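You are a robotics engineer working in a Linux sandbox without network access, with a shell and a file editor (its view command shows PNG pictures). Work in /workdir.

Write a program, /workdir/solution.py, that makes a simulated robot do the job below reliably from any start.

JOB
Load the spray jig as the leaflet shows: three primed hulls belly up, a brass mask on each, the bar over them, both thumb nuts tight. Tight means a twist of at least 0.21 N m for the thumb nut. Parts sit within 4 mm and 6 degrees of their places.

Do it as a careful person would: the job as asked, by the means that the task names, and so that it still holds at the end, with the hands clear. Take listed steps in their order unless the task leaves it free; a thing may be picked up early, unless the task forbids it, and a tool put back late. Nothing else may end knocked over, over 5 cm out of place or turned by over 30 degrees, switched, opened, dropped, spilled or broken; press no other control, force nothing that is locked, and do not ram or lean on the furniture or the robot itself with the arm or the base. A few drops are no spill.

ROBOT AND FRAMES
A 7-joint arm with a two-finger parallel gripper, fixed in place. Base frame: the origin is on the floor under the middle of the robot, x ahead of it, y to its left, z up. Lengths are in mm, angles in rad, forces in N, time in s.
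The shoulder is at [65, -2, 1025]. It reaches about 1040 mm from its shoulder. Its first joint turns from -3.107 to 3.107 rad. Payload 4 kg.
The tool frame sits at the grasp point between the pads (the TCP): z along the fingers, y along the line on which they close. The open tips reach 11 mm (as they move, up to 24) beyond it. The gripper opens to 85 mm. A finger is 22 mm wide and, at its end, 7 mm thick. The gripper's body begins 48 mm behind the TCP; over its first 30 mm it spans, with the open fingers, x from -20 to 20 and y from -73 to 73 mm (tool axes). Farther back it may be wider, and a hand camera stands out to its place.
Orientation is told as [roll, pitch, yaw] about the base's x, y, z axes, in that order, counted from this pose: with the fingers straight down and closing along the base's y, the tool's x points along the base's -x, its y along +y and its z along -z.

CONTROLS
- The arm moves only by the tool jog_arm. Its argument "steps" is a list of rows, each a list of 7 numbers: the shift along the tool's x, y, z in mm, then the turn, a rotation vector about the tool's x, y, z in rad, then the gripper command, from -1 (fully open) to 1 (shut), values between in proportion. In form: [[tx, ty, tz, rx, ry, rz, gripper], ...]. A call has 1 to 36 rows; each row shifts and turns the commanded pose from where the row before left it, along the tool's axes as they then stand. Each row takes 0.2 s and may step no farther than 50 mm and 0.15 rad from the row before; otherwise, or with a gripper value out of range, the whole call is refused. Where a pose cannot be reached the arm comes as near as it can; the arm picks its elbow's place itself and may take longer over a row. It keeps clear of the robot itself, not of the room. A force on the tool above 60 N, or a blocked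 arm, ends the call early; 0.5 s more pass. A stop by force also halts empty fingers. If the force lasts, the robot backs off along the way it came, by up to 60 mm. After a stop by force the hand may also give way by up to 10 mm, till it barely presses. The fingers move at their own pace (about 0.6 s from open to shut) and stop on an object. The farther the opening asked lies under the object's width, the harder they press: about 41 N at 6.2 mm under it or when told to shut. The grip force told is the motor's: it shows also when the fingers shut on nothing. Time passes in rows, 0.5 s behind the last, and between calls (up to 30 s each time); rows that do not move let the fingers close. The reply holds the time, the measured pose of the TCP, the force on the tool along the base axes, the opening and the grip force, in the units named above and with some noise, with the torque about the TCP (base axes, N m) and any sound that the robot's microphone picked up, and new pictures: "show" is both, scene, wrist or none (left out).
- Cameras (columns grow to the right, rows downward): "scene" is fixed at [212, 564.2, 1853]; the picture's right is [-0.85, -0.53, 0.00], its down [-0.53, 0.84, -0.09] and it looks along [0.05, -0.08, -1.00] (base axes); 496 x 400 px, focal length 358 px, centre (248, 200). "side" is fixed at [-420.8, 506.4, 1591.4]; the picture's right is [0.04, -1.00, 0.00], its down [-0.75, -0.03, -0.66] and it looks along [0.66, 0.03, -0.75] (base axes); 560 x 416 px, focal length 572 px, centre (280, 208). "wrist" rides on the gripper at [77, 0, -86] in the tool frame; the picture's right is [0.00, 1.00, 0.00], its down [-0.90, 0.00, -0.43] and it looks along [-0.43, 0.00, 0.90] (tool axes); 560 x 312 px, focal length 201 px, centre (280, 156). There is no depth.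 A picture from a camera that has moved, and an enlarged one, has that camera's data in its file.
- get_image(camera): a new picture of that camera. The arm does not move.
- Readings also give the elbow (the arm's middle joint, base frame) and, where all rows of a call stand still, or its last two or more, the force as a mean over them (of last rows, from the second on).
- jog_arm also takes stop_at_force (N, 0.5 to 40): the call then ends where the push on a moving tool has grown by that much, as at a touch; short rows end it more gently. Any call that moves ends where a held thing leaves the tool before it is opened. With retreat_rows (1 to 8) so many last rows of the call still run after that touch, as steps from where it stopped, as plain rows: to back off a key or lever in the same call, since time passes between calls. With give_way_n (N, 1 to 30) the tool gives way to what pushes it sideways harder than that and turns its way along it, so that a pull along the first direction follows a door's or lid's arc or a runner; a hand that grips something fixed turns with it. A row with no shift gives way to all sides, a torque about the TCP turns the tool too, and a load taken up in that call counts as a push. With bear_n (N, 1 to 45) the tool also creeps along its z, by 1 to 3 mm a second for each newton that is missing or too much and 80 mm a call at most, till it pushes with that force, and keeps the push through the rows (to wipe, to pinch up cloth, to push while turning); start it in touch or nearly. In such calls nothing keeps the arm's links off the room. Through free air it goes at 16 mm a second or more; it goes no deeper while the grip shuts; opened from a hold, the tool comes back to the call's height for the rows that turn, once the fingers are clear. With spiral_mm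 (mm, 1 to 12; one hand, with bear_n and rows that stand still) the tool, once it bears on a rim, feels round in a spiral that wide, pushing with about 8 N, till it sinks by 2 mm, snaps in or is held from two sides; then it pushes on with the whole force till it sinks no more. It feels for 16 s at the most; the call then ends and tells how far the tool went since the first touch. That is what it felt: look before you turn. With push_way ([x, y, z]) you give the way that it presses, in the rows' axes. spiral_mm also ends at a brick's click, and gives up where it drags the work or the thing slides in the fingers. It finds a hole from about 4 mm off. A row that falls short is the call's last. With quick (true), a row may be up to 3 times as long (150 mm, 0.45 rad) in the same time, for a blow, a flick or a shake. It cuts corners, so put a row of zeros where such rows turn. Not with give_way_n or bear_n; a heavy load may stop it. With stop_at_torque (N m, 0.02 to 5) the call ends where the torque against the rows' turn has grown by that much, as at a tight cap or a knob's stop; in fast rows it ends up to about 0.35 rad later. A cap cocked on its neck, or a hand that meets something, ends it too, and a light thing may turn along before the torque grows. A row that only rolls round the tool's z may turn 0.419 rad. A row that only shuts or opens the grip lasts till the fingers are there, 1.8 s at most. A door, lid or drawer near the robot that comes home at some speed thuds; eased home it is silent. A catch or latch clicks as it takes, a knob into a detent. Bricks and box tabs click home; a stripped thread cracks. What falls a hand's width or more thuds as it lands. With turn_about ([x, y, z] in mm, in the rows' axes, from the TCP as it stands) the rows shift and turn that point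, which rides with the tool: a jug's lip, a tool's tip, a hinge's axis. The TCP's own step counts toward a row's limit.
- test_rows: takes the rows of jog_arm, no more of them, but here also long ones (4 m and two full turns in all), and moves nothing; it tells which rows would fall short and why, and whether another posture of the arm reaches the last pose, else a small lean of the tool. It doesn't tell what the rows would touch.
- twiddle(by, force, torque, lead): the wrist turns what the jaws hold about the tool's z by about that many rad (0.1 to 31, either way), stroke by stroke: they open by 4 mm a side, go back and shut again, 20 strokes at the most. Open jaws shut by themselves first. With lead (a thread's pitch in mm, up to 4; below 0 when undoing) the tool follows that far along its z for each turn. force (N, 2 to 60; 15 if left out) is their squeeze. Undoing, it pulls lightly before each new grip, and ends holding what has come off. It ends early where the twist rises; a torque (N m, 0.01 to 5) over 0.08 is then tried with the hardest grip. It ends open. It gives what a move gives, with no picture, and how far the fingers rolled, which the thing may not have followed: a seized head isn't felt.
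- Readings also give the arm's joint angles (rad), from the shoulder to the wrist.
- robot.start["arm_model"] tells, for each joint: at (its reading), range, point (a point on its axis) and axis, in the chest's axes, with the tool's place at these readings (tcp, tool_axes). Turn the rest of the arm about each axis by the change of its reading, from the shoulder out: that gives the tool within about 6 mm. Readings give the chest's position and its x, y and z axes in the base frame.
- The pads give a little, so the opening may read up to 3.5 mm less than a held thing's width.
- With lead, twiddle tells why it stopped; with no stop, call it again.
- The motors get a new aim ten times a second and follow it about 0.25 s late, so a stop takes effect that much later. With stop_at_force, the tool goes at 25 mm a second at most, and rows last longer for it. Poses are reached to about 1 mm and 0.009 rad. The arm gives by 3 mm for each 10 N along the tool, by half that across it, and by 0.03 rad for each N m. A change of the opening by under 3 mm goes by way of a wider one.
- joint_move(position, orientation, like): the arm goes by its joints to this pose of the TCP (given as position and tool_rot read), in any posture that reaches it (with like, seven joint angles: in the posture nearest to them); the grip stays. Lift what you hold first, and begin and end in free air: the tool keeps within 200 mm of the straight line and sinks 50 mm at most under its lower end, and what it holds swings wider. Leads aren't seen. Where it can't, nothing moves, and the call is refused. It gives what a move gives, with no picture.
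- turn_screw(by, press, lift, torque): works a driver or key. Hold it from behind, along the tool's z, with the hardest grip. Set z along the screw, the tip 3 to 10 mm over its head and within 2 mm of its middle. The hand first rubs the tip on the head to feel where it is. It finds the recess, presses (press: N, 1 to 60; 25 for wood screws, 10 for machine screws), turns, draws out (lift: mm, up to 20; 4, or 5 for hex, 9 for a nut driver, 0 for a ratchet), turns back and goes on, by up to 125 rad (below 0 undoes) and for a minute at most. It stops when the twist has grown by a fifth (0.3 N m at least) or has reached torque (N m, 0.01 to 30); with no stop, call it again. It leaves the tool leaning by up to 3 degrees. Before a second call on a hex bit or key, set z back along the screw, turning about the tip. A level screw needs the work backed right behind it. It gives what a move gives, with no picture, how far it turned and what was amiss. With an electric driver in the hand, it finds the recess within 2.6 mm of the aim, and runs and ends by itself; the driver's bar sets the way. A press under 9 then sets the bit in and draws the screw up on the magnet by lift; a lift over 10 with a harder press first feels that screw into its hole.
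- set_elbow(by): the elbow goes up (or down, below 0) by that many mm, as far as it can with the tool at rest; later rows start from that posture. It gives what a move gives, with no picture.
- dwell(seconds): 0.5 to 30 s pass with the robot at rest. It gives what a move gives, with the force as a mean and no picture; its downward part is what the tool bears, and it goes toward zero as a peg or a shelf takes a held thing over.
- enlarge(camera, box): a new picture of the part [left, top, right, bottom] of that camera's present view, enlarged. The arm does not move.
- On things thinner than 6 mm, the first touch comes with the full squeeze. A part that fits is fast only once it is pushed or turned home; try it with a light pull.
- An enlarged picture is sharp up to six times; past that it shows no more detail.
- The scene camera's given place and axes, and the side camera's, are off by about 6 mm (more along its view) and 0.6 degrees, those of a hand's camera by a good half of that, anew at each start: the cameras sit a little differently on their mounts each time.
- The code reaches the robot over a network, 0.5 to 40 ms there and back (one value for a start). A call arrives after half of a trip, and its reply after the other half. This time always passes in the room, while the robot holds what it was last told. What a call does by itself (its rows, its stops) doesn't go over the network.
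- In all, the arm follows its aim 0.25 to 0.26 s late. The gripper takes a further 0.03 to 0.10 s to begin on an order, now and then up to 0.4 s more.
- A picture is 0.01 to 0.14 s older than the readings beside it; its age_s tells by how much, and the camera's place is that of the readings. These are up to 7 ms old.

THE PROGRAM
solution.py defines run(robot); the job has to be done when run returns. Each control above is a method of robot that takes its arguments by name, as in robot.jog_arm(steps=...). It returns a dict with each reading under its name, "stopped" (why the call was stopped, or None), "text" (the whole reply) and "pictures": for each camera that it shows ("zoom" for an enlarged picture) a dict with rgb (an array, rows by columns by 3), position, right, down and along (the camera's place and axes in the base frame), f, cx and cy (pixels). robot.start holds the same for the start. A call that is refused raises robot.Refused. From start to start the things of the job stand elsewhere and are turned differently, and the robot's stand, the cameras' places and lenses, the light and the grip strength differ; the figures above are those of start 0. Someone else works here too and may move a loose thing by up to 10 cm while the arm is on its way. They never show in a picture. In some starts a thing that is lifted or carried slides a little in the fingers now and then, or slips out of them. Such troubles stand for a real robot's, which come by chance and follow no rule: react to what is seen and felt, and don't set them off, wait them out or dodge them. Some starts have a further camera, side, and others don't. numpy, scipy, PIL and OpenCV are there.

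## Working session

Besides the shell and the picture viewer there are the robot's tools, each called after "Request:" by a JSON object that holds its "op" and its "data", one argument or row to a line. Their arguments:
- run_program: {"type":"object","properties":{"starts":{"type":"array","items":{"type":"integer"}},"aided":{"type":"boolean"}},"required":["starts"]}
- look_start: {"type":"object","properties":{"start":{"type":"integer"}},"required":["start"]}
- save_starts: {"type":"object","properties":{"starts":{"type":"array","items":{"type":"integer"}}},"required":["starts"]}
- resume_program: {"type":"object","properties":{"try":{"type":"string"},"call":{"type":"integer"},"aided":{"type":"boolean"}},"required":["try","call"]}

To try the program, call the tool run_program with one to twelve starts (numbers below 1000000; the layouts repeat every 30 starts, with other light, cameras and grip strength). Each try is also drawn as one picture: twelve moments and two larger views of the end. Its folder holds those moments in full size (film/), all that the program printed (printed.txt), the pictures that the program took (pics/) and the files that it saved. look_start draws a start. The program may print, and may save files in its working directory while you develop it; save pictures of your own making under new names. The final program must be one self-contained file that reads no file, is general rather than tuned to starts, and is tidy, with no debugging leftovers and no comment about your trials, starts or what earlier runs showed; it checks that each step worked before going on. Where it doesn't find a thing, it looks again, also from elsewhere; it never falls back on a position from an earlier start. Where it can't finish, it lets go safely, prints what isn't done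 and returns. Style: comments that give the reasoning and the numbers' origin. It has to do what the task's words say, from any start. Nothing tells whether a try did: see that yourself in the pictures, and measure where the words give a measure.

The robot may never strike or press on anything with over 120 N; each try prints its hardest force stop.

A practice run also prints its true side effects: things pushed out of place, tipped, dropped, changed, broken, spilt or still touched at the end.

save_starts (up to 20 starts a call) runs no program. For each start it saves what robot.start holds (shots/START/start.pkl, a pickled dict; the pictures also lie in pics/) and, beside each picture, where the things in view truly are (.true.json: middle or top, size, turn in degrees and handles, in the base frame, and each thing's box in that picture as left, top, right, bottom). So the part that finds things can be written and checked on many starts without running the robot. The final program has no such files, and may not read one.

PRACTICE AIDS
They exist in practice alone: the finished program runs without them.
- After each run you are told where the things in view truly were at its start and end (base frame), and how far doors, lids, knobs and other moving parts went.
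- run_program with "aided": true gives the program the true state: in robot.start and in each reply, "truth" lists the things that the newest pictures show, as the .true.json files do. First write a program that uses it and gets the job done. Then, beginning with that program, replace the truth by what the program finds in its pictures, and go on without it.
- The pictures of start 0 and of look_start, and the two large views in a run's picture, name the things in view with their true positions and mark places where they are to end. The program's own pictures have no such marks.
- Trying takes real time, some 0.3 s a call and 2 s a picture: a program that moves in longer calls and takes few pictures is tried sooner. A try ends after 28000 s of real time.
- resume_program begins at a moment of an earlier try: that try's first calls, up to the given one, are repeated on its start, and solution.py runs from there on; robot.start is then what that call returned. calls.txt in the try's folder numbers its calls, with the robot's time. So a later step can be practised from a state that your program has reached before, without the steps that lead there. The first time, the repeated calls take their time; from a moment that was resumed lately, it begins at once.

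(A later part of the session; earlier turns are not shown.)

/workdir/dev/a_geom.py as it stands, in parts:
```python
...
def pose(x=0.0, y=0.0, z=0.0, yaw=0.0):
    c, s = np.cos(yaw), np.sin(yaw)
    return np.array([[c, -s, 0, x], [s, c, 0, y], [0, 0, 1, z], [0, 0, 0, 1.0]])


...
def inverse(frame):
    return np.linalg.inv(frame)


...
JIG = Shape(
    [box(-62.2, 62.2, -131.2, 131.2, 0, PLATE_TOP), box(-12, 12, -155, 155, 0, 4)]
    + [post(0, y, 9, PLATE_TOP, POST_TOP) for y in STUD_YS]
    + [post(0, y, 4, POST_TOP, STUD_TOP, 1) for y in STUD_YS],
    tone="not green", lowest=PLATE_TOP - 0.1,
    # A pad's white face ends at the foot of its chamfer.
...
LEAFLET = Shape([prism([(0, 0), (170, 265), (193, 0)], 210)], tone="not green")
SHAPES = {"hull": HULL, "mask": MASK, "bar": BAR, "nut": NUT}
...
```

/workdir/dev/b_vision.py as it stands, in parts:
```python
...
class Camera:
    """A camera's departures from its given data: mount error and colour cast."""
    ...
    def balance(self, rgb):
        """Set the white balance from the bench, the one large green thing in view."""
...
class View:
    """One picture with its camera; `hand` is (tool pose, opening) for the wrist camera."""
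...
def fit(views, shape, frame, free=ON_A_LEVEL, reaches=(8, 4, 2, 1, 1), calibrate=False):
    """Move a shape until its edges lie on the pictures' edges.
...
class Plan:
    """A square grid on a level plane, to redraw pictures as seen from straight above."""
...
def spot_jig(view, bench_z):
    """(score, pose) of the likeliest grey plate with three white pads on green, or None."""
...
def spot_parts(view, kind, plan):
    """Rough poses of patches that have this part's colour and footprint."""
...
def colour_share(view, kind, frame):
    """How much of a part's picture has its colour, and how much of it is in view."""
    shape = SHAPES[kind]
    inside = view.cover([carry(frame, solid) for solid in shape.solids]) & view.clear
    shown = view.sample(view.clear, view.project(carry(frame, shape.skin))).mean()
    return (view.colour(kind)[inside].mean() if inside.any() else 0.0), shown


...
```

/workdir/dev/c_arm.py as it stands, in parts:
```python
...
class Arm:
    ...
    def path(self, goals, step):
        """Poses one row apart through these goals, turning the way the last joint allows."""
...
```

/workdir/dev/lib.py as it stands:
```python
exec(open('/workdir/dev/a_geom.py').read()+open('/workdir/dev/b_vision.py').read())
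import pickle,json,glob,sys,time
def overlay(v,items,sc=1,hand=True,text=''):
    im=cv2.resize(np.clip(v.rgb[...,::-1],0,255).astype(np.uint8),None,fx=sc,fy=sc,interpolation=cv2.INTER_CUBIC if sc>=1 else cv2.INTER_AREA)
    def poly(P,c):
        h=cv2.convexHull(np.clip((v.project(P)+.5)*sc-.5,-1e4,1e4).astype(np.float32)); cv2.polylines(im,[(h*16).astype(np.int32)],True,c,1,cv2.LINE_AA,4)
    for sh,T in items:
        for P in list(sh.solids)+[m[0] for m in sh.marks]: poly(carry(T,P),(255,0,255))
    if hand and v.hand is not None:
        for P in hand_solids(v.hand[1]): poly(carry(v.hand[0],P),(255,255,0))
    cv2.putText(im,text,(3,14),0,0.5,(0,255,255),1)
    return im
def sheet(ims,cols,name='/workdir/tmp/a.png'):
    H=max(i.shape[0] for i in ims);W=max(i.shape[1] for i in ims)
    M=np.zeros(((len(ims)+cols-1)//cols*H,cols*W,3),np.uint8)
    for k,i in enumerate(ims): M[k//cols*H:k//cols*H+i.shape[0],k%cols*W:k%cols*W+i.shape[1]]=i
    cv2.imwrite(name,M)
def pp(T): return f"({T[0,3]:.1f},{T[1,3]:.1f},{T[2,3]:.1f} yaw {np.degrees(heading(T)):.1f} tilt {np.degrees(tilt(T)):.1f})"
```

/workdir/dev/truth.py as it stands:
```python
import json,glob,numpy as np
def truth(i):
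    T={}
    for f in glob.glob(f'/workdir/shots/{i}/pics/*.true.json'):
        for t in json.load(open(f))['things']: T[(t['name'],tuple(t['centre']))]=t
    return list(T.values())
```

Request:
{"op": "run_program", "data": {
  "starts": [1,2,7,9,13,21],
  "aided": true
}}

```text
start 1: the program ran to its end; ended at 45 s after 23 calls; force stops 0; side effects: none; picture: runs/008_start1/film.png
truly, at the start (base frame, mm): primed hull middle [797.0, 468.0, 749.0], turned -98.0 degrees; brass belly mask middle [543.0, -114.0, 761.0], turned 64.0 degrees; primed hull middle [547.0, 512.0, 749.0], turned 71.0 degrees; brass belly mask middle [638.0, -137.0, 761.0], turned -92.0 degrees; primed hull middle [617.0, 384.0, 749.0], turned -70.0 degrees; brass belly mask middle [752.0, -152.0, 761.0], turned -161.0 degrees; clamp bar middle [508.0, 126.0, 745.0], turned -91.0 degrees; thumb nut middle [535.0, 294.0, 749.0], turned -172.0 degrees; thumb nut middle [711.0, 67.0, 749.0], turned -21.0 degrees
truly, at the end (base frame, mm): primed hull middle [797.0, 468.0, 749.0], turned -98.0 degrees; brass belly mask middle [543.0, -114.0, 761.0], turned 64.0 degrees; primed hull middle [547.0, 512.0, 749.0], turned 71.0 degrees; brass belly mask middle [638.0, -137.0, 761.0], turned -92.0 degrees; primed hull middle [617.0, 384.0, 749.0], turned -70.0 degrees; brass belly mask middle [752.0, -152.0, 761.0], turned -161.0 degrees; clamp bar middle [508.0, 126.0, 745.0], turned -91.0 degrees; thumb nut middle [535.0, 294.0, 749.0], turned -172.0 degrees; thumb nut middle [711.0, 67.0, 749.0], turned -21.0 degrees; spray jig leaflet middle [842.0, 146.0, 873.0], turned -90.0 degrees
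None [0.274, 0.328, -0.028, 1.525, 0.112, 1.005, -0.349]
t: 10.8
position: [568.7, 129.6, 1039.5]
tool_rot: [-0.002, 0.298, -3.14]
ft_force: [-0.5, 0.0, 0.5]
torque: [0.0, -0.04, 0.01]
width: 85.1
grip_force: 0.1
joint angles: [0.276, 0.328, -0.03, 1.525, 0.113, 1.004, -0.347]
elbow: [191.6, 30.4, 1423.6]
out of reach, approached as far as the arm can: row 1
chest position: [0.1, 0.1, 1024.6]
chest axes: [[1.0, 0.0, 0.0], [0.0, 1.0, 0.0], [0.0, 0.0, 1.0]]
jig (628.4,129.8,740.0 yaw 0.1 tilt 0.0) 0.5498281786941581
None [0.759, 0.819, -0.003, 0.874, 0.22, 1.239, -0.81]
None [-0.387, 0.454, -0.082, 1.536, -0.08, 0.873, 0.365]
None [0.321, 0.846, 0.375, 1.342, -0.326, 1.012, -1.587] 0.010630615709658287
None [0.209, 0.75, -0.045, 1.349, 0.04, 1.04, -0.26] -0.2501101616094319
None [0.105, 0.942, -0.466, 1.19, 0.426, 1.1, 1.112] -0.49015386926712834
None [0.538, 0.653, 0.286, 2.039, -0.3, -0.15, -0.054] -0.05014493372236073
None [0.305, 0.799, 0.12, 1.419, -0.099, 0.925, -0.162] -0.1500278423145036
jig (629.5,130.0,739.1 yaw 0.2 tilt 0.0) 0.9433856502242153 [-1.07742168e+00 -7.65356792e-03 -8.83307471e+00 -4.76162097e+00
  1.93876437e+00 -1.18396061e+00]
touch 739.6056900911875 [0.3, -0.5, -0.1]
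cpu 10

start 2: the program ran to its end; ended at 46 s after 23 calls; force stops 0; side effects: none; picture: runs/008_start2/film.png
truly, at the start (base frame, mm): primed hull middle [276.0, 339.0, 749.0], turned 107.0 degrees; brass belly mask middle [666.0, -24.0, 761.0], turned -39.0 degrees; primed hull middle [343.0, 431.0, 749.0], turned 46.0 degrees; brass belly mask middle [771.0, 12.0, 761.0], turned 154.0 degrees; primed hull middle [480.0, 574.0, 749.0], turned -151.0 degrees; brass belly mask middle [898.0, 158.0, 761.0], turned 35.0 degrees; clamp bar middle [444.0, 153.0, 745.0], turned 128.0 degrees; thumb nut middle [403.0, 379.0, 749.0], turned 11.0 degrees; thumb nut middle [684.0, -130.0, 749.0], turned 98.0 degrees; side slide middle [174.0, 469.0, 750.0], turned -40.0 degrees; side slide middle [270.0, 564.0, 750.0], turned -49.0 degrees; spray jig leaflet middle [717.0, 335.0, 873.0], turned -45.0 degrees; hull core insert middle [138.0, 555.0, 756.0], turned 129.0 degrees
truly, at the end (base frame, mm): primed hull middle [276.0, 339.0, 749.0], turned 107.0 degrees; brass belly mask middle [666.0, -24.0, 761.0], turned -39.0 degrees; primed hull middle [343.0, 431.0, 749.0], turned 46.0 degrees; brass belly mask middle [771.0, 12.0, 761.0], turned 154.0 degrees; primed hull middle [480.0, 574.0, 749.0], turned -151.0 degrees; brass belly mask middle [898.0, 158.0, 761.0], turned 35.0 degrees; clamp bar middle [444.0, 153.0, 745.0], turned 128.0 degrees; thumb nut middle [403.0, 379.0, 749.0], turned 11.0 degrees; thumb nut middle [684.0, -130.0, 749.0], turned 98.0 degrees; spray jig leaflet middle [717.0, 335.0, 873.0], turned -45.0 degrees
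None [0.511, 0.255, 0.386, 1.642, -0.316, 1.033, 0.75]
t: 9.9
position: [520.4, 151.2, 1040.6]
tool_rot: [-0.002, 0.302, -2.372]
ft_force: [-0.3, 0.1, 0.3]
torque: [0.01, -0.04, 0.05]
width: 85.0
grip_force: 0.1
joint angles: [0.511, 0.255, 0.386, 1.642, -0.316, 1.035, 0.752]
elbow: [157.4, 49.4, 1430.3]
out of reach, approached as far as the arm can: row 1
chest position: [0.1, -0.1, 1024.8]
chest axes: [[1.0, 0.0, 0.0], [0.0, 1.0, 0.0], [0.0, 0.0, 1.0]]
jig (567.2,184.3,740.0 yaw 44.9 tilt 0.0) 1.0
None [1.176, 0.244, 0.248, 1.852, -0.016, 0.757, -0.15]
None [-0.047, 0.841, 0.305, 0.836, -0.494, 1.347, 1.098]
None [0.642, 0.915, 0.756, 1.375, -0.656, 1.103, -0.709] 0.8949161106059336
None [0.55, 0.679, 0.368, 1.534, -0.278, 0.976, 0.682] 0.6616561403768557
None [0.389, 0.73, -0.106, 1.559, 0.096, 0.855, 1.951] 0.3564478403455107
None [-0.447, 0.812, -0.838, 2.091, -0.991, -0.183, 1.761] 1.7530702863330312
None [0.675, 0.775, 0.586, 1.606, -0.513, 0.911, 0.878] 0.8533727987345978
jig (566.0,184.2,740.2 yaw 44.9 tilt 0.0) 0.9599332220367279 [ 0.58752866  0.93170734 -1.66668283  0.02475516 -3.47449221 -0.35936287]
touch 739.6056900911875 [0.0, 0.5, 0.7]
cpu 9

start 7: the program ran to its end; ended at 44 s after 23 calls; force stops 0; side effects: none; picture: runs/008_start7/film.png
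truly, at the start (base frame, mm): primed hull middle [139.0, 588.0, 749.0], turned 138.0 degrees; brass belly mask middle [611.0, 283.0, 761.0], turned 69.0 degrees; primed hull middle [173.0, 683.0, 749.0], turned 137.0 degrees; brass belly mask middle [519.0, 360.0, 761.0], turned 53.0 degrees; primed hull middle [320.0, 820.0, 749.0], turned 17.0 degrees; brass belly mask middle [328.0, 450.0, 761.0], turned 131.0 degrees; clamp bar middle [325.0, 377.0, 745.0], turned -44.0 degrees; thumb nut middle [457.0, 549.0, 749.0], turned 38.0 degrees; thumb nut middle [652.0, 378.0, 749.0], turned -137.0 degrees
truly, at the end (base frame, mm): primed hull middle [139.0, 588.0, 749.0], turned 138.0 degrees; brass belly mask middle [611.0, 283.0, 761.0], turned 69.0 degrees; primed hull middle [173.0, 683.0, 749.0], turned 137.0 degrees; brass belly mask middle [519.0, 360.0, 761.0], turned 53.0 degrees; primed hull middle [320.0, 820.0, 749.0], turned 17.0 degrees; brass belly mask middle [328.0, 450.0, 761.0], turned 131.0 degrees; clamp bar middle [325.0, 377.0, 745.0], turned -44.0 degrees; thumb nut middle [457.0, 549.0, 749.0], turned 38.0 degrees; thumb nut middle [652.0, 378.0, 749.0], turned -137.0 degrees; spray jig leaflet middle [540.0, 653.0, 873.0], turned -45.0 degrees
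None [1.194, 0.354, 0.204, 1.487, 0.002, 1.016, -0.244]
t: 9.8
position: [348.9, 453.9, 1041.3]
tool_rot: [0.0, 0.3, -2.374]
ft_force: [0.4, -0.5, 1.0]
torque: [0.0, 0.03, -0.01]
width: 85.1
grip_force: 0.0
joint angles: [1.19, 0.354, 0.204, 1.487, 0.002, 1.016, -0.243]
elbow: [120.6, 133.6, 1417.1]
out of reach, approached as far as the arm can: row 1
chest position: [0.0, -0.0, 1024.6]
chest axes: [[1.0, 0.0, 0.0], [0.0, 1.0, 0.0], [0.0, 0.0, 1.0]]
jig (388.4,502.2,740.0 yaw 45.3 tilt 0.0) 1.0
None [1.599, 0.845, 0.206, 0.826, 0.044, 1.25, -0.698]
None [0.515, 0.501, 0.099, 1.456, -0.192, 0.913, 0.456]
None [1.157, 0.911, 0.536, 1.253, -0.461, 1.098, -1.496] 0.10435067578115564
None [1.068, 0.784, 0.134, 1.283, -0.105, 1.08, -0.129] -0.12032843443881136
None [0.97, 0.942, -0.255, 1.121, 0.232, 1.105, 1.258] -0.3462270348783667
None [1.216, 0.663, 0.19, 1.986, -0.501, -0.143, 0.202] 0.20538231947951724
None [1.136, 0.838, 0.251, 1.354, -0.225, 0.972, -0.047] -0.0365048983784968
jig (389.6,502.7,740.0 yaw 45.2 tilt 0.0) 0.9385599110369752 [-0.82910382 -1.55463383 -2.98681857 -1.85907702  3.60449377  2.64545822]
touch 739.6056900911875 [0.0, -0.2, 0.0]
cpu 10

start 9: the program ran to its end; ended at 48 s after 23 calls; force stops 0; side effects: none; picture: runs/008_start9/film.png
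truly, at the start (base frame, mm): primed hull middle [149.0, 528.0, 749.0], turned -5.0 degrees; brass belly mask middle [594.0, 147.0, 761.0], turned 171.0 degrees; primed hull middle [213.0, 606.0, 749.0], turned -55.0 degrees; brass belly mask middle [585.0, 279.0, 761.0], turned -113.0 degrees; primed hull middle [278.0, 753.0, 749.0], turned 102.0 degrees; brass belly mask middle [825.0, 294.0, 761.0], turned 144.0 degrees; clamp bar middle [288.0, 330.0, 745.0], turned -46.0 degrees; thumb nut middle [252.0, 495.0, 749.0], turned 142.0 degrees; thumb nut middle [522.0, 202.0, 749.0], turned -160.0 degrees; side slide middle [33.0, 681.0, 750.0], turned -40.0 degrees; hull core insert middle [-4.0, 767.0, 756.0], turned 129.0 degrees; side slide middle [129.0, 777.0, 750.0], turned -49.0 degrees
truly, at the end (base frame, mm): primed hull middle [149.0, 528.0, 749.0], turned -5.0 degrees; brass belly mask middle [594.0, 147.0, 761.0], turned 171.0 degrees; primed hull middle [213.0, 606.0, 749.0], turned -55.0 degrees; brass belly mask middle [585.0, 279.0, 761.0], turned -113.0 degrees; primed hull middle [278.0, 753.0, 749.0], turned 102.0 degrees; brass belly mask middle [825.0, 294.0, 761.0], turned 144.0 degrees; clamp bar middle [288.0, 330.0, 745.0], turned -46.0 degrees; thumb nut middle [252.0, 495.0, 749.0], turned 142.0 degrees; thumb nut middle [522.0, 202.0, 749.0], turned -160.0 degrees; spray jig leaflet middle [579.0, 542.0, 873.0], turned -46.0 degrees
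None [1.255, 0.208, 0.501, 1.71, -0.12, 0.951, 0.038]
t: 9.9
position: [375.8, 351.2, 1040.0]
tool_rot: [-0.003, 0.299, -2.377]
ft_force: [-0.3, 1.0, -0.1]
torque: [0.01, -0.01, -0.02]
width: 84.9
grip_force: 0.0
joint angles: [1.257, 0.208, 0.499, 1.712, -0.119, 0.951, 0.038]
elbow: [90.4, 84.5, 1436.6]
out of reach, approached as far as the arm can: row 1
chest position: [-0.2, 0.0, 1024.9]
chest axes: [[1.0, 0.0, 0.0], [0.0, 1.0, 0.0], [0.0, 0.0, 1.0]]
jig (428.2,400.2,740.0 yaw 45.6 tilt 0.0) 1.0
None [1.698, 0.595, 0.45, 1.335, -0.103, 1.002, -0.511]
None [0.473, 0.522, 0.384, 1.452, -0.44, 0.993, 0.838]
None [1.152, 0.89, 0.806, 1.468, -0.688, 1.079, -1.105] 0.484817441948568
None [1.079, 0.688, 0.421, 1.532, -0.318, 0.984, 0.223] 0.22446469697365767
None [0.918, 0.785, -0.031, 1.431, 0.031, 0.923, 1.541] -0.04954813920333834
None [0.426, 0.682, -0.572, 2.175, -0.819, -0.457, 0.906] 0.9065694271152704
None [1.239, 0.812, 0.696, 1.597, -0.599, 0.956, 0.452] 0.45377472773838345
jig (424.1,396.8,740.2 yaw 45.2 tilt 0.0) 0.9737931034482759 [-2.04777738  5.26453235 -0.50853052  1.03274527  1.99418092  7.66090038]
touch 739.4056900911875 [0.2, -0.2, 0.2]
cpu 10

start 13: the program ran to its end; ended at 45 s after 23 calls; force stops 0; side effects: none; picture: runs/008_start13/film.png
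truly, at the start (base frame, mm): primed hull middle [109.0, 571.0, 749.0], turned 8.0 degrees; brass belly mask middle [743.0, 180.0, 761.0], turned -164.0 degrees; primed hull middle [281.0, 596.0, 749.0], turned -44.0 degrees; brass belly mask middle [605.0, 150.0, 761.0], turned -11.0 degrees; primed hull middle [353.0, 749.0, 749.0], turned 110.0 degrees; brass belly mask middle [611.0, 262.0, 761.0], turned -36.0 degrees; clamp bar middle [356.0, 296.0, 745.0], turned -64.0 degrees; thumb nut middle [205.0, 451.0, 749.0], turned 119.0 degrees; thumb nut middle [551.0, 242.0, 749.0], turned -176.0 degrees; side slide middle [33.0, 681.0, 750.0], turned -40.0 degrees
truly, at the end (base frame, mm): primed hull middle [109.0, 571.0, 749.0], turned 8.0 degrees; brass belly mask middle [743.0, 180.0, 761.0], turned -164.0 degrees; primed hull middle [281.0, 596.0, 749.0], turned -44.0 degrees; brass belly mask middle [605.0, 150.0, 761.0], turned -11.0 degrees; primed hull middle [353.0, 749.0, 749.0], turned 110.0 degrees; brass belly mask middle [611.0, 262.0, 761.0], turned -36.0 degrees; clamp bar middle [356.0, 296.0, 745.0], turned -64.0 degrees; thumb nut middle [205.0, 451.0, 749.0], turned 119.0 degrees; thumb nut middle [551.0, 242.0, 749.0], turned -176.0 degrees; spray jig leaflet middle [575.0, 547.0, 873.0], turned -45.0 degrees
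None [1.203, 0.241, 0.421, 1.667, -0.108, 0.953, 0.01]
t: 9.6
position: [379.8, 369.3, 1039.4]
tool_rot: [-0.002, 0.304, -2.372]
ft_force: [0.2, 0.5, -0.2]
torque: [0.01, 0.02, 0.02]
width: 85.3
grip_force: 0.1
joint angles: [1.204, 0.239, 0.421, 1.669, -0.106, 0.951, 0.009]
elbow: [101.8, 93.8, 1432.3]
out of reach, approached as far as the arm can: row 1
chest position: [0.1, -0.0, 1024.7]
chest axes: [[1.0, 0.0, 0.0], [0.0, 1.0, 0.0], [0.0, 0.0, 1.0]]
jig (422.5,396.5,740.0 yaw 45.1 tilt 0.0) 0.993103448275862
None [1.677, 0.59, 0.401, 1.337, -0.066, 1.0, -0.548]
None [0.452, 0.503, 0.351, 1.48, -0.417, 0.979, 0.827]
None [1.134, 0.862, 0.757, 1.496, -0.649, 1.045, -1.133] 0.4553249916918003
None [1.058, 0.668, 0.372, 1.553, -0.272, 0.967, 0.182] 0.1840839847158917
None [0.892, 0.778, -0.086, 1.45, 0.082, 0.915, 1.48] -0.10937642029431638
None [0.464, 0.661, -0.529, 2.196, -0.782, -0.452, 0.84] 0.840809895361708
None [1.239, 0.796, 0.682, 1.618, -0.588, 0.942, 0.438] 0.4405254132502665
jig (424.5,395.8,739.7 yaw 45.0 tilt 0.0) 0.9461145774248441 [ 1.48177608 -3.01469825  2.05495604 -3.20345296  1.35932598  3.96260613]
touch 739.5056900911875 [-0.4, 0.6, 0.4]
cpu 9

start 21: the program ran to its end; ended at 45 s after 23 calls; force stops 0; side effects: none; picture: runs/008_start21/film.png
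truly, at the start (base frame, mm): primed hull middle [227.0, 584.0, 749.0], turned 146.0 degrees; brass belly mask middle [564.0, 229.0, 761.0], turned -25.0 degrees; primed hull middle [161.0, 737.0, 749.0], turned -84.0 degrees; brass belly mask middle [626.0, 137.0, 761.0], turned -119.0 degrees; primed hull middle [302.0, 686.0, 749.0], turned 147.0 degrees; brass belly mask middle [615.0, 326.0, 761.0], turned 150.0 degrees; clamp bar middle [366.0, 350.0, 745.0], turned 126.0 degrees; thumb nut middle [128.0, 616.0, 749.0], turned 10.0 degrees; thumb nut middle [547.0, 146.0, 749.0], turned -44.0 degrees
truly, at the end (base frame, mm): primed hull middle [227.0, 584.0, 749.0], turned 146.0 degrees; brass belly mask middle [564.0, 229.0, 761.0], turned -25.0 degrees; primed hull middle [161.0, 737.0, 749.0], turned -84.0 degrees; brass belly mask middle [626.0, 137.0, 761.0], turned -119.0 degrees; primed hull middle [302.0, 686.0, 749.0], turned 147.0 degrees; brass belly mask middle [615.0, 326.0, 761.0], turned 150.0 degrees; clamp bar middle [366.0, 350.0, 745.0], turned 126.0 degrees; thumb nut middle [128.0, 616.0, 749.0], turned 10.0 degrees; thumb nut middle [547.0, 146.0, 749.0], turned -44.0 degrees; spray jig leaflet middle [575.0, 618.0, 873.0], turned -45.0 degrees
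None [0.794, 0.34, -0.211, 1.522, 0.155, 0.997, -0.286]
t: 9.8
position: [380.8, 419.3, 1039.4]
tool_rot: [-0.004, 0.302, -2.377]
ft_force: [-0.6, 0.1, 0.7]
torque: [0.0, 0.0, 0.02]
width: 85.3
grip_force: 0.1
joint angles: [0.792, 0.339, -0.213, 1.524, 0.155, 0.995, -0.283]
elbow: [161.2, 94.6, 1421.0]
out of reach, approached as far as the arm can: row 1
chest position: [0.1, -0.0, 1024.8]
chest axes: [[1.0, 0.0, 0.0], [0.0, 1.0, 0.0], [0.0, 0.0, 1.0]]
jig (424.0,467.8,740.0 yaw 45.3 tilt 0.0) 0.9965753424657534
None [1.389, 0.761, -0.168, 0.997, 0.342, 1.178, -0.806]
None [0.187, 0.564, -0.295, 1.382, 0.056, 0.932, 0.347]
None [0.913, 0.867, 0.208, 1.257, -0.18, 1.037, -1.593] 0.005608238599647208
None [0.801, 0.784, -0.215, 1.302, 0.176, 1.073, -0.248] -0.24276987466805888
None [0.745, 0.979, -0.586, 1.168, 0.538, 1.141, 1.147] -0.45400216802545934
None [1.077, 0.648, 0.157, 2.021, -0.126, -0.161, -0.061] -0.05896140150468332
None [0.988, 0.813, 0.133, 1.386, -0.119, 0.942, -0.035] -0.02866852281197385
jig (423.8,466.6,739.5 yaw 45.0 tilt 0.0) 0.9178044023404848 [-0.10198746  1.48332407  4.02912271  3.94804989  2.82541773  7.53602929]
touch 739.4056900911875 [-0.4, 0.7, 0.1]
cpu 10
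```

```bash
cd /workdir; cat >> dev/lib.py <<'E'
exec(open('/workdir/dev/c_arm.py').read())
def load(run,cam=None):
    """wrist views of a run: list of (call number, View, truth)"""
    d=f'/workdir/runs/{run}'; start,calls=pickle.load(open(d+'/log.pkl','rb')); cam=cam or Camera(); out=[]; last=start
    files=sorted(glob.glob(d+'/pics/*_wrist.png')+glob.glob(d+'/pics/*_zoom.png'),key=lambda f:int(f.split('/')[-1].split('_')[0]))[1:]
    k=0
    for i,(name,args,r) in enumerate(calls):
        if isinstance(r,tuple): continue
        if 'position' in r and 'tool_rot' in r: last=r
        for n,p in r['pictures'].items():
            if n not in('wrist','zoom'): continue
            if k>=len(files): break
            p=dict(p,rgb=cv2.imread(files[k])[...,::-1].copy()); k+=1
            if args.get('camera')!='wrist': continue
            if not out and not hasattr(cam,'set'): cam.balance(p['rgb'])
            T=pose(*last['position']); T[:3,:3]=Rotation.from_euler('xyz',last['tool_rot']).as_matrix()*[-1,1,-1]
            out.append((i+1,View(p,cam,(T,last['width'])),r.get('truth')))
    return out
E
cat > tmp/ov.py <<'E'
import sys; sys.path.insert(0,'dev')
from lib import *
from truth import truth
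ims=[]; LV=[]
for st in (1,2,7,9,13,21):
    L=load(f'008_start{st}'); V=[l[1] for l in L]
    J=spot_jig(V[0],740)[1]; J,_=fit(V[:1],JIG,J,reaches=(12,6,3,2))
    J,a=fit([V[3],V[4],V[5],V[7]],JIG,J,(0,1,5),(10,5,2.5,1,1,1),calibrate=True)
    print(st,pp(J),round(a,2),(V[0].camera.mount*[1,1,1,1e3,1e3,1e3]).round(2))
    Lf,a=fit(V[:3],LEAFLET,J@pose(117),reaches=(20,10,5,3)); print('  leaflet',pp(inverse(J)@Lf),round(a,2))
    plan=Plan(J@pose(40),280,560,2.5); T=truth(st)
    for vi,v in enumerate(V[:3]):
        items=[(LEAFLET,Lf),(JIG,J)]; o=[]
        for kind in SHAPES:
            for f in spot_parts(v,kind,plan):
                g,a=fit([v],SHAPES[kind],f,reaches=(10,5,3)); cs,sh=colour_share(v,kind,g)
                d=min([np.linalg.norm(g[:2,3]-t['centre'][:2]) for t in T if t['name'].endswith(kind)])
                o.append(f"{kind[0]} e{d:.1f} a{a:.2f} c{cs:.2f} s{sh:.1f}"); items.append((SHAPES[kind],g))
        print('  ',vi,' | '.join(o))
        if st in(2,9,21): ims.append(overlay(v,items,1.1))
sheet(ims,3)
E
time python3 tmp/ov.py
```

```text
1 (629.5,129.8,740.0 yaw 0.1 tilt 0.0) 0.94 [-0.93  0.53 -9.57 -4.09  1.31  1.37]
  leaflet (116.7,15.5,0.0 yaw -0.4 tilt 0.0) 0.64
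   0 h e2.3 a0.98 c0.91 s1.0 | h e1.9 a0.94 c0.90 s1.0 | h e1.6 a0.69 c0.82 s1.0 | h e32.2 a0.48 c0.65 s1.0 | h e28.0 a0.55 c0.68 s1.0 | h e52.5 a0.34 c0.45 s1.0 | h e43.7 a0.42 c0.51 s1.0 | h e40.8 a0.45 c0.52 s1.0 | m e1.7 a0.95 c0.71 s1.0 | m e1.9 a0.98 c0.65 s1.0 | m e2.1 a1.00 c0.61 s1.0 | m e17.6 a0.65 c0.58 s1.0 | m e46.3 a0.33 c0.43 s1.0 | m e33.9 a0.63 c0.44 s1.0 | m e36.6 a0.65 c0.45 s1.0 | m e36.7 a0.41 c0.46 s1.0 | b e1.2 a1.00 c0.90 s1.0 | b e67.3 a0.69 c0.69 s1.0 | b e68.4 a0.70 c0.71 s0.9 | n e1.7 a1.00 c0.86 s1.0 | n e1.6 a1.00 c0.77 s1.0
   1 h e1.2 a1.00 c0.92 s1.0 | h e1.4 a0.93 c0.89 s1.0 | h e1.1 a0.90 c0.91 s1.0 | h e34.8 a0.38 c0.60 s1.0 | h e37.9 a0.45 c0.55 s1.0 | h e45.6 a0.43 c0.51 s1.0 | h e46.1 a0.42 c0.50 s0.9 | h e48.6 a0.35 c0.46 s1.0 | b e1.4 a1.00 c0.85 s0.9 | b e68.6 a0.65 c0.64 s1.0 | b e65.2 a0.76 c0.77 s0.7 | n e1.1 a1.00 c0.85 s1.0
   2 m e1.5 a1.00 c0.71 s1.0 | m e1.1 a0.96 c0.66 s1.0 | m e1.7 a1.00 c0.65 s1.0 | m e42.0 a0.76 c0.49 s0.9 | m e37.7 a0.60 c0.45 s1.0 | m e40.2 a0.56 c0.48 s1.0 | m e39.6 a0.62 c0.45 s1.0 | m e39.0 a0.58 c0.44 s1.0 | b e49.7 a0.61 c0.69 s1.0 | b e51.3 a0.57 c0.71 s0.7 | b e114.7 a0.48 c0.53 s0.9 | n e1.4 a1.00 c0.83 s1.0 | n e1.5 a1.00 c0.78 s1.0
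2 (565.9,184.2,740.0 yaw 44.9 tilt 0.0) 0.97 [ 0.55  1.   -1.41  0.73 -3.27 -1.83]
  leaflet (118.3,-0.0,0.0 yaw 0.0 tilt 0.0) 0.62
   0 h e1.2 a0.86 c0.82 s1.0 | h e2.3 a0.98 c0.85 s1.0 | h e2.4 a1.00 c0.86 s0.5 | h e530.4 a0.25 c0.41 s1.0 | h e24.9 a0.47 c0.64 s1.0 | h e40.3 a0.41 c0.49 s1.0 | m e0.9 a0.92 c0.46 s1.0 | m e50.3 a0.53 c0.36 s1.0 | m e21.0 a0.67 c0.37 s1.0 | b e1.8 a1.00 c0.91 s1.0 | b e67.4 a0.61 c0.68 s1.0 | b e68.5 a0.60 c0.68 s1.0 | n e0.2 a1.00 c0.69 s1.0 | n e1.5 a1.00 c0.73 s1.0
   1 h e1.0 a1.00 c0.90 s1.0 | h e0.7 a1.00 c0.89 s1.0 | h e1.2 a1.00 c0.90 s0.4 | h e26.9 a0.52 c0.66 s1.0 | h e42.4 a0.40 c0.49 s0.8 | h e39.4 a0.39 c0.54 s1.0 | h e37.1 a0.41 c0.55 s1.0 | h e35.2 a0.48 c0.63 s1.0 | b e1.6 a1.00 c0.87 s0.8 | b e65.9 a0.59 c0.65 s1.0 | b e70.1 a0.53 c0.61 s0.8 | n e0.5 a1.00 c0.70 s1.0
   2 h e524.9 a0.48 c0.46 s1.0 | h e601.3 a0.45 c0.41 s1.0 | m e35.9 a0.59 c0.41 s0.8 | m e2.9 a1.00 c0.72 s0.3 | b e2.5 a0.94 c0.83 s1.0 | b e67.9 a0.75 c0.76 s0.8 | b e68.1 a0.75 c0.79 s0.8 | n e0.3 a1.00 c0.76 s1.0
7 (389.6,502.6,740.0 yaw 45.0 tilt 0.0) 0.95 [-0.57 -1.45 -2.89 -1.33  2.43  5.03]
  leaflet (119.1,-1.4,0.0 yaw -0.1 tilt 0.0) 0.62
   0 h e1.8 a0.86 c0.87 s1.0 | h e0.9 a0.92 c0.87 s1.0 | h e1.3 a0.78 c0.72 s0.9 | h e7.5 a0.67 c0.84 s1.0 | h e437.1 a0.33 c0.32 s1.0 | h e36.9 a0.49 c0.57 s1.0 | h e12.2 a0.60 c0.79 s1.0 | h e29.3 a0.56 c0.67 s0.9 | m e1.1 a0.94 c0.68 s1.0 | m e2.3 a0.97 c0.65 s1.0 | m e1.2 a0.96 c0.47 s1.0 | m e44.2 a0.30 c0.41 s1.0 | m e40.2 a0.57 c0.42 s1.0 | m e38.6 a0.61 c0.46 s1.0 | m e39.9 a0.36 c0.45 s1.0 | m e45.4 a0.36 c0.39 s1.0 | b e1.6 a1.00 c0.91 s1.0 | b e68.3 a0.62 c0.70 s1.0 | b e67.5 a0.67 c0.71 s0.9 | n e2.3 a1.00 c0.79 s1.0 | n e1.6 a1.00 c0.80 s1.0
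   1 h e2.1 a1.00 c0.93 s1.0 | h e0.3 a1.00 c0.91 s1.0 | h e2.7 a1.00 c0.94 s0.8 | h e20.8 a0.57 c0.73 s1.0 | h e43.7 a0.43 c0.53 s1.0 | h e39.5 a0.41 c0.55 s1.0 | h e16.7 a0.61 c0.79 s1.0 | h e47.7 a0.58 c0.75 s0.6 | m e2.4 a0.85 c0.67 s1.0 | m e30.7 a0.57 c0.52 s1.0 | m e26.1 a0.54 c0.56 s1.0 | b e2.1 a0.99 c0.84 s1.0 | b e68.0 a0.71 c0.75 s0.9 | b e67.2 a0.78 c0.86 s0.7 | n e2.3 a1.00 c0.83 s1.0
   2 h e51.1 a0.00 c0.24 s0.9 | h e53.5 a0.00 c0.27 s0.8 | m e2.6 a0.94 c0.68 s1.0 | m e2.1 a0.95 c0.68 s1.0 | m e3.9 a0.82 c0.71 s1.0 | m e44.5 a0.48 c0.49 s1.0 | m e20.2 a0.50 c0.60 s1.0 | m e45.4 a0.56 c0.40 s1.0 | m e37.8 a0.56 c0.46 s1.0 | m e39.3 a0.57 c0.45 s1.0 | b e3.7 a1.00 c0.83 s0.7 | b e63.8 a0.55 c0.60 s0.8 | n e2.1 a1.00 c0.84 s1.0 | n e2.1 a1.00 c0.83 s1.0
9 (424.2,396.7,740.0 yaw 45.0 tilt 0.0) 0.98 [-1.78  5.23 -0.28  1.3   0.66 11.03]
  leaflet (118.1,-4.8,0.0 yaw -0.6 tilt 0.0) 0.64
   0 h e3.1 a0.79 c0.88 s1.0 | h e4.1 a1.00 c0.92 s1.0 | h e2.3 a1.00 c0.91 s1.0 | h e21.1 a0.58 c0.72 s1.0 | h e32.0 a0.55 c0.68 s1.0 | h e42.9 a0.42 c0.52 s1.0 | h e27.6 a0.55 c0.69 s1.0 | h e53.7 a0.32 c0.42 s1.0 | m e1.1 a0.95 c0.68 s1.0 | m e1.5 a0.91 c0.67 s1.0 | m e23.1 a0.41 c0.55 s1.0 | m e47.3 a0.47 c0.40 s1.0 | m e48.5 a0.31 c0.39 s1.0 | m e41.3 a0.42 c0.44 s1.0 | b e1.8 a0.98 c0.94 s0.9 | b e67.0 a0.61 c0.74 s1.0 | b e68.3 a0.60 c0.68 s0.9 | n e1.5 a1.00 c0.70 s1.0 | n e1.8 a1.00 c0.72 s1.0
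   1 h e2.1 a1.00 c0.92 s1.0 | h e1.1 a1.00 c0.91 s1.0 | h e1.9 a0.97 c0.92 s1.0 | h e26.5 a0.49 c0.67 s1.0 | h e20.8 a0.55 c0.74 s1.0 | h e37.5 a0.41 c0.56 s1.0 | h e31.3 a0.52 c0.65 s1.0 | h e18.5 a0.56 c0.78 s1.0 | b e65.4 a0.51 c0.59 s0.9 | b e2.7 a0.88 c0.80 s0.7 | n e1.0 a1.00 c0.72 s1.0
   2 m e1.7 a0.97 c0.71 s1.0 | m e1.2 a0.87 c0.66 s1.0 | m e41.2 a0.55 c0.48 s1.0 | m e39.5 a0.59 c0.46 s1.0 | m e44.1 a0.49 c0.42 s1.0 | m e37.0 a0.42 c0.43 s1.0 | m e2.4 a0.81 c0.69 s0.4 | b e1.6 a0.87 c0.81 s0.8 | b e68.0 a0.66 c0.69 s0.8 | b e66.6 a0.76 c0.83 s0.5 | n e2.0 a1.00 c0.66 s1.0 | n e6.9 a0.92 c0.79 s0.5
13 (424.5,395.7,740.0 yaw 44.9 tilt 0.0) 0.95 [ 1.59 -2.8   1.79 -2.92  0.79  6.12]
  leaflet (118.9,-0.3,0.0 yaw -0.0 tilt 0.0) 0.56
   0 h e1.3 a0.92 c0.90 s1.0 | h e1.3 a0.75 c0.86 s0.9 | h e0.9 a0.62 c0.87 s1.0 | h e57.0 a0.32 c0.39 s1.0 | h e28.3 a0.55 c0.66 s1.0 | h e42.6 a0.41 c0.51 s1.0 | h e44.8 a0.25 c0.49 s1.0 | h e29.1 a0.57 c0.74 s0.8 | m e1.6 a0.78 c0.69 s1.0 | m e1.6 a1.00 c0.62 s1.0 | m e1.5 a0.93 c0.48 s1.0 | m e34.5 a0.59 c0.48 s1.0 | m e38.0 a0.67 c0.42 s1.0 | m e35.8 a0.41 c0.49 s1.0 | m e35.7 a0.24 c0.47 s1.0 | m e688.0 a0.44 c0.27 s1.0 | b e0.6 a1.00 c0.92 s0.9 | b e67.6 a0.87 c0.91 s0.7 | b e66.8 a0.62 c0.67 s1.0 | n e0.7 a1.00 c0.71 s1.0 | n e1.2 a0.00 c0.83 s0.5
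   1 h e1.9 a0.94 c0.94 s1.0 | h e0.4 a1.00 c0.90 s1.0 | h e0.0 a0.98 c0.89 s0.6 | h e37.6 a0.42 c0.57 s1.0 | h e37.7 a0.45 c0.60 s1.0 | h e51.2 a0.36 c0.44 s1.0 | h e44.3 a0.44 c0.50 s1.0 | h e44.6 a0.28 c0.46 s0.9 | b e1.5 a1.00 c0.92 s1.0 | b e68.0 a0.66 c0.71 s1.0 | b e66.1 a0.64 c0.70 s1.0 | n e0.9 a1.00 c0.83 s0.9
   2 h e462.9 a0.49 c0.41 s1.0 | m e1.2 a0.91 c0.66 s1.0 | m e42.5 a0.47 c0.44 s1.0 | m e24.4 a0.57 c0.42 s1.0 | m e39.9 a0.54 c0.42 s1.0 | m e1.2 a0.90 c0.35 s1.0 | m e45.2 a0.49 c0.32 s1.0 | m e1.3 a0.99 c0.41 s1.0 | b e18.0 a0.66 c0.77 s0.7 | b e114.9 a0.47 c0.51 s0.9 | b e67.8 a0.54 c0.56 s0.7 | n e2.0 a1.00 c0.79 s0.8 | n e0.2 a1.00 c0.66 s1.0
21 (423.9,466.5,740.0 yaw 44.8 tilt 0.0) 0.88 [-0.19  1.64  3.62  3.76  2.97 11.27]
  leaflet (118.8,-1.3,0.0 yaw 0.1 tilt 0.0) 0.54
   0 h e1.7 a0.93 c0.85 s1.0 | h e2.2 a0.82 c0.85 s1.0 | h e3.6 a0.51 c0.86 s1.0 | h e43.4 a0.28 c0.51 s1.0 | h e34.2 a0.54 c0.59 s1.0 | h e45.1 a0.44 c0.48 s1.0 | h e28.6 a0.26 c0.62 s1.0 | h e32.2 a0.30 c0.60 s1.0 | m e2.7 a1.00 c0.69 s1.0 | m e3.8 a0.78 c0.71 s1.0 | m e3.2 a0.99 c0.62 s1.0 | m e37.2 a0.67 c0.46 s1.0 | m e29.0 a0.64 c0.55 s1.0 | m e40.3 a0.32 c0.41 s1.0 | m e45.2 a0.31 c0.46 s1.0 | m e37.7 a0.53 c0.43 s1.0 | b e0.4 a1.00 c0.93 s0.9 | b e67.3 a0.61 c0.68 s1.0 | b e67.3 a0.70 c0.73 s0.9 | n e2.2 a1.00 c0.77 s1.0 | n e3.2 a1.00 c0.79 s1.0
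   1 h e0.5 a0.99 c0.94 s1.0 | h e1.7 a0.96 c0.92 s1.0 | h e0.2 a0.77 c0.90 s1.0 | h e39.6 a0.45 c0.56 s1.0 | h e33.7 a0.54 c0.61 s1.0 | h e42.0 a0.39 c0.54 s1.0 | h e49.5 a0.22 c0.45 s1.0 | h e42.1 a0.32 c0.53 s1.0 | b e3.1 a0.99 c0.88 s1.0 | b e65.3 a0.77 c0.74 s0.9 | b e69.7 a0.77 c0.79 s0.8 | n e0.4 a1.00 c0.81 s1.0
   2 m e1.4 a0.99 c0.59 s1.0 | m e2.8 a0.77 c0.57 s0.9 | m e24.3 a0.52 c0.43 s1.0 | m e44.8 a0.56 c0.36 s1.0 | m e39.0 a0.61 c0.40 s1.0 | m e1.3 a0.96 c0.37 s1.0 | m e44.4 a0.52 c0.34 s1.0 | m e46.4 a0.46 c0.48 s0.8 | b e2.6 a1.00 c0.84 s0.7 | b e86.1 a0.45 c0.55 s0.9 | n e1.1 a1.00 c0.80 s1.0
real	1m30.334s
user	1m35.366s
sys	0m1.934s
```

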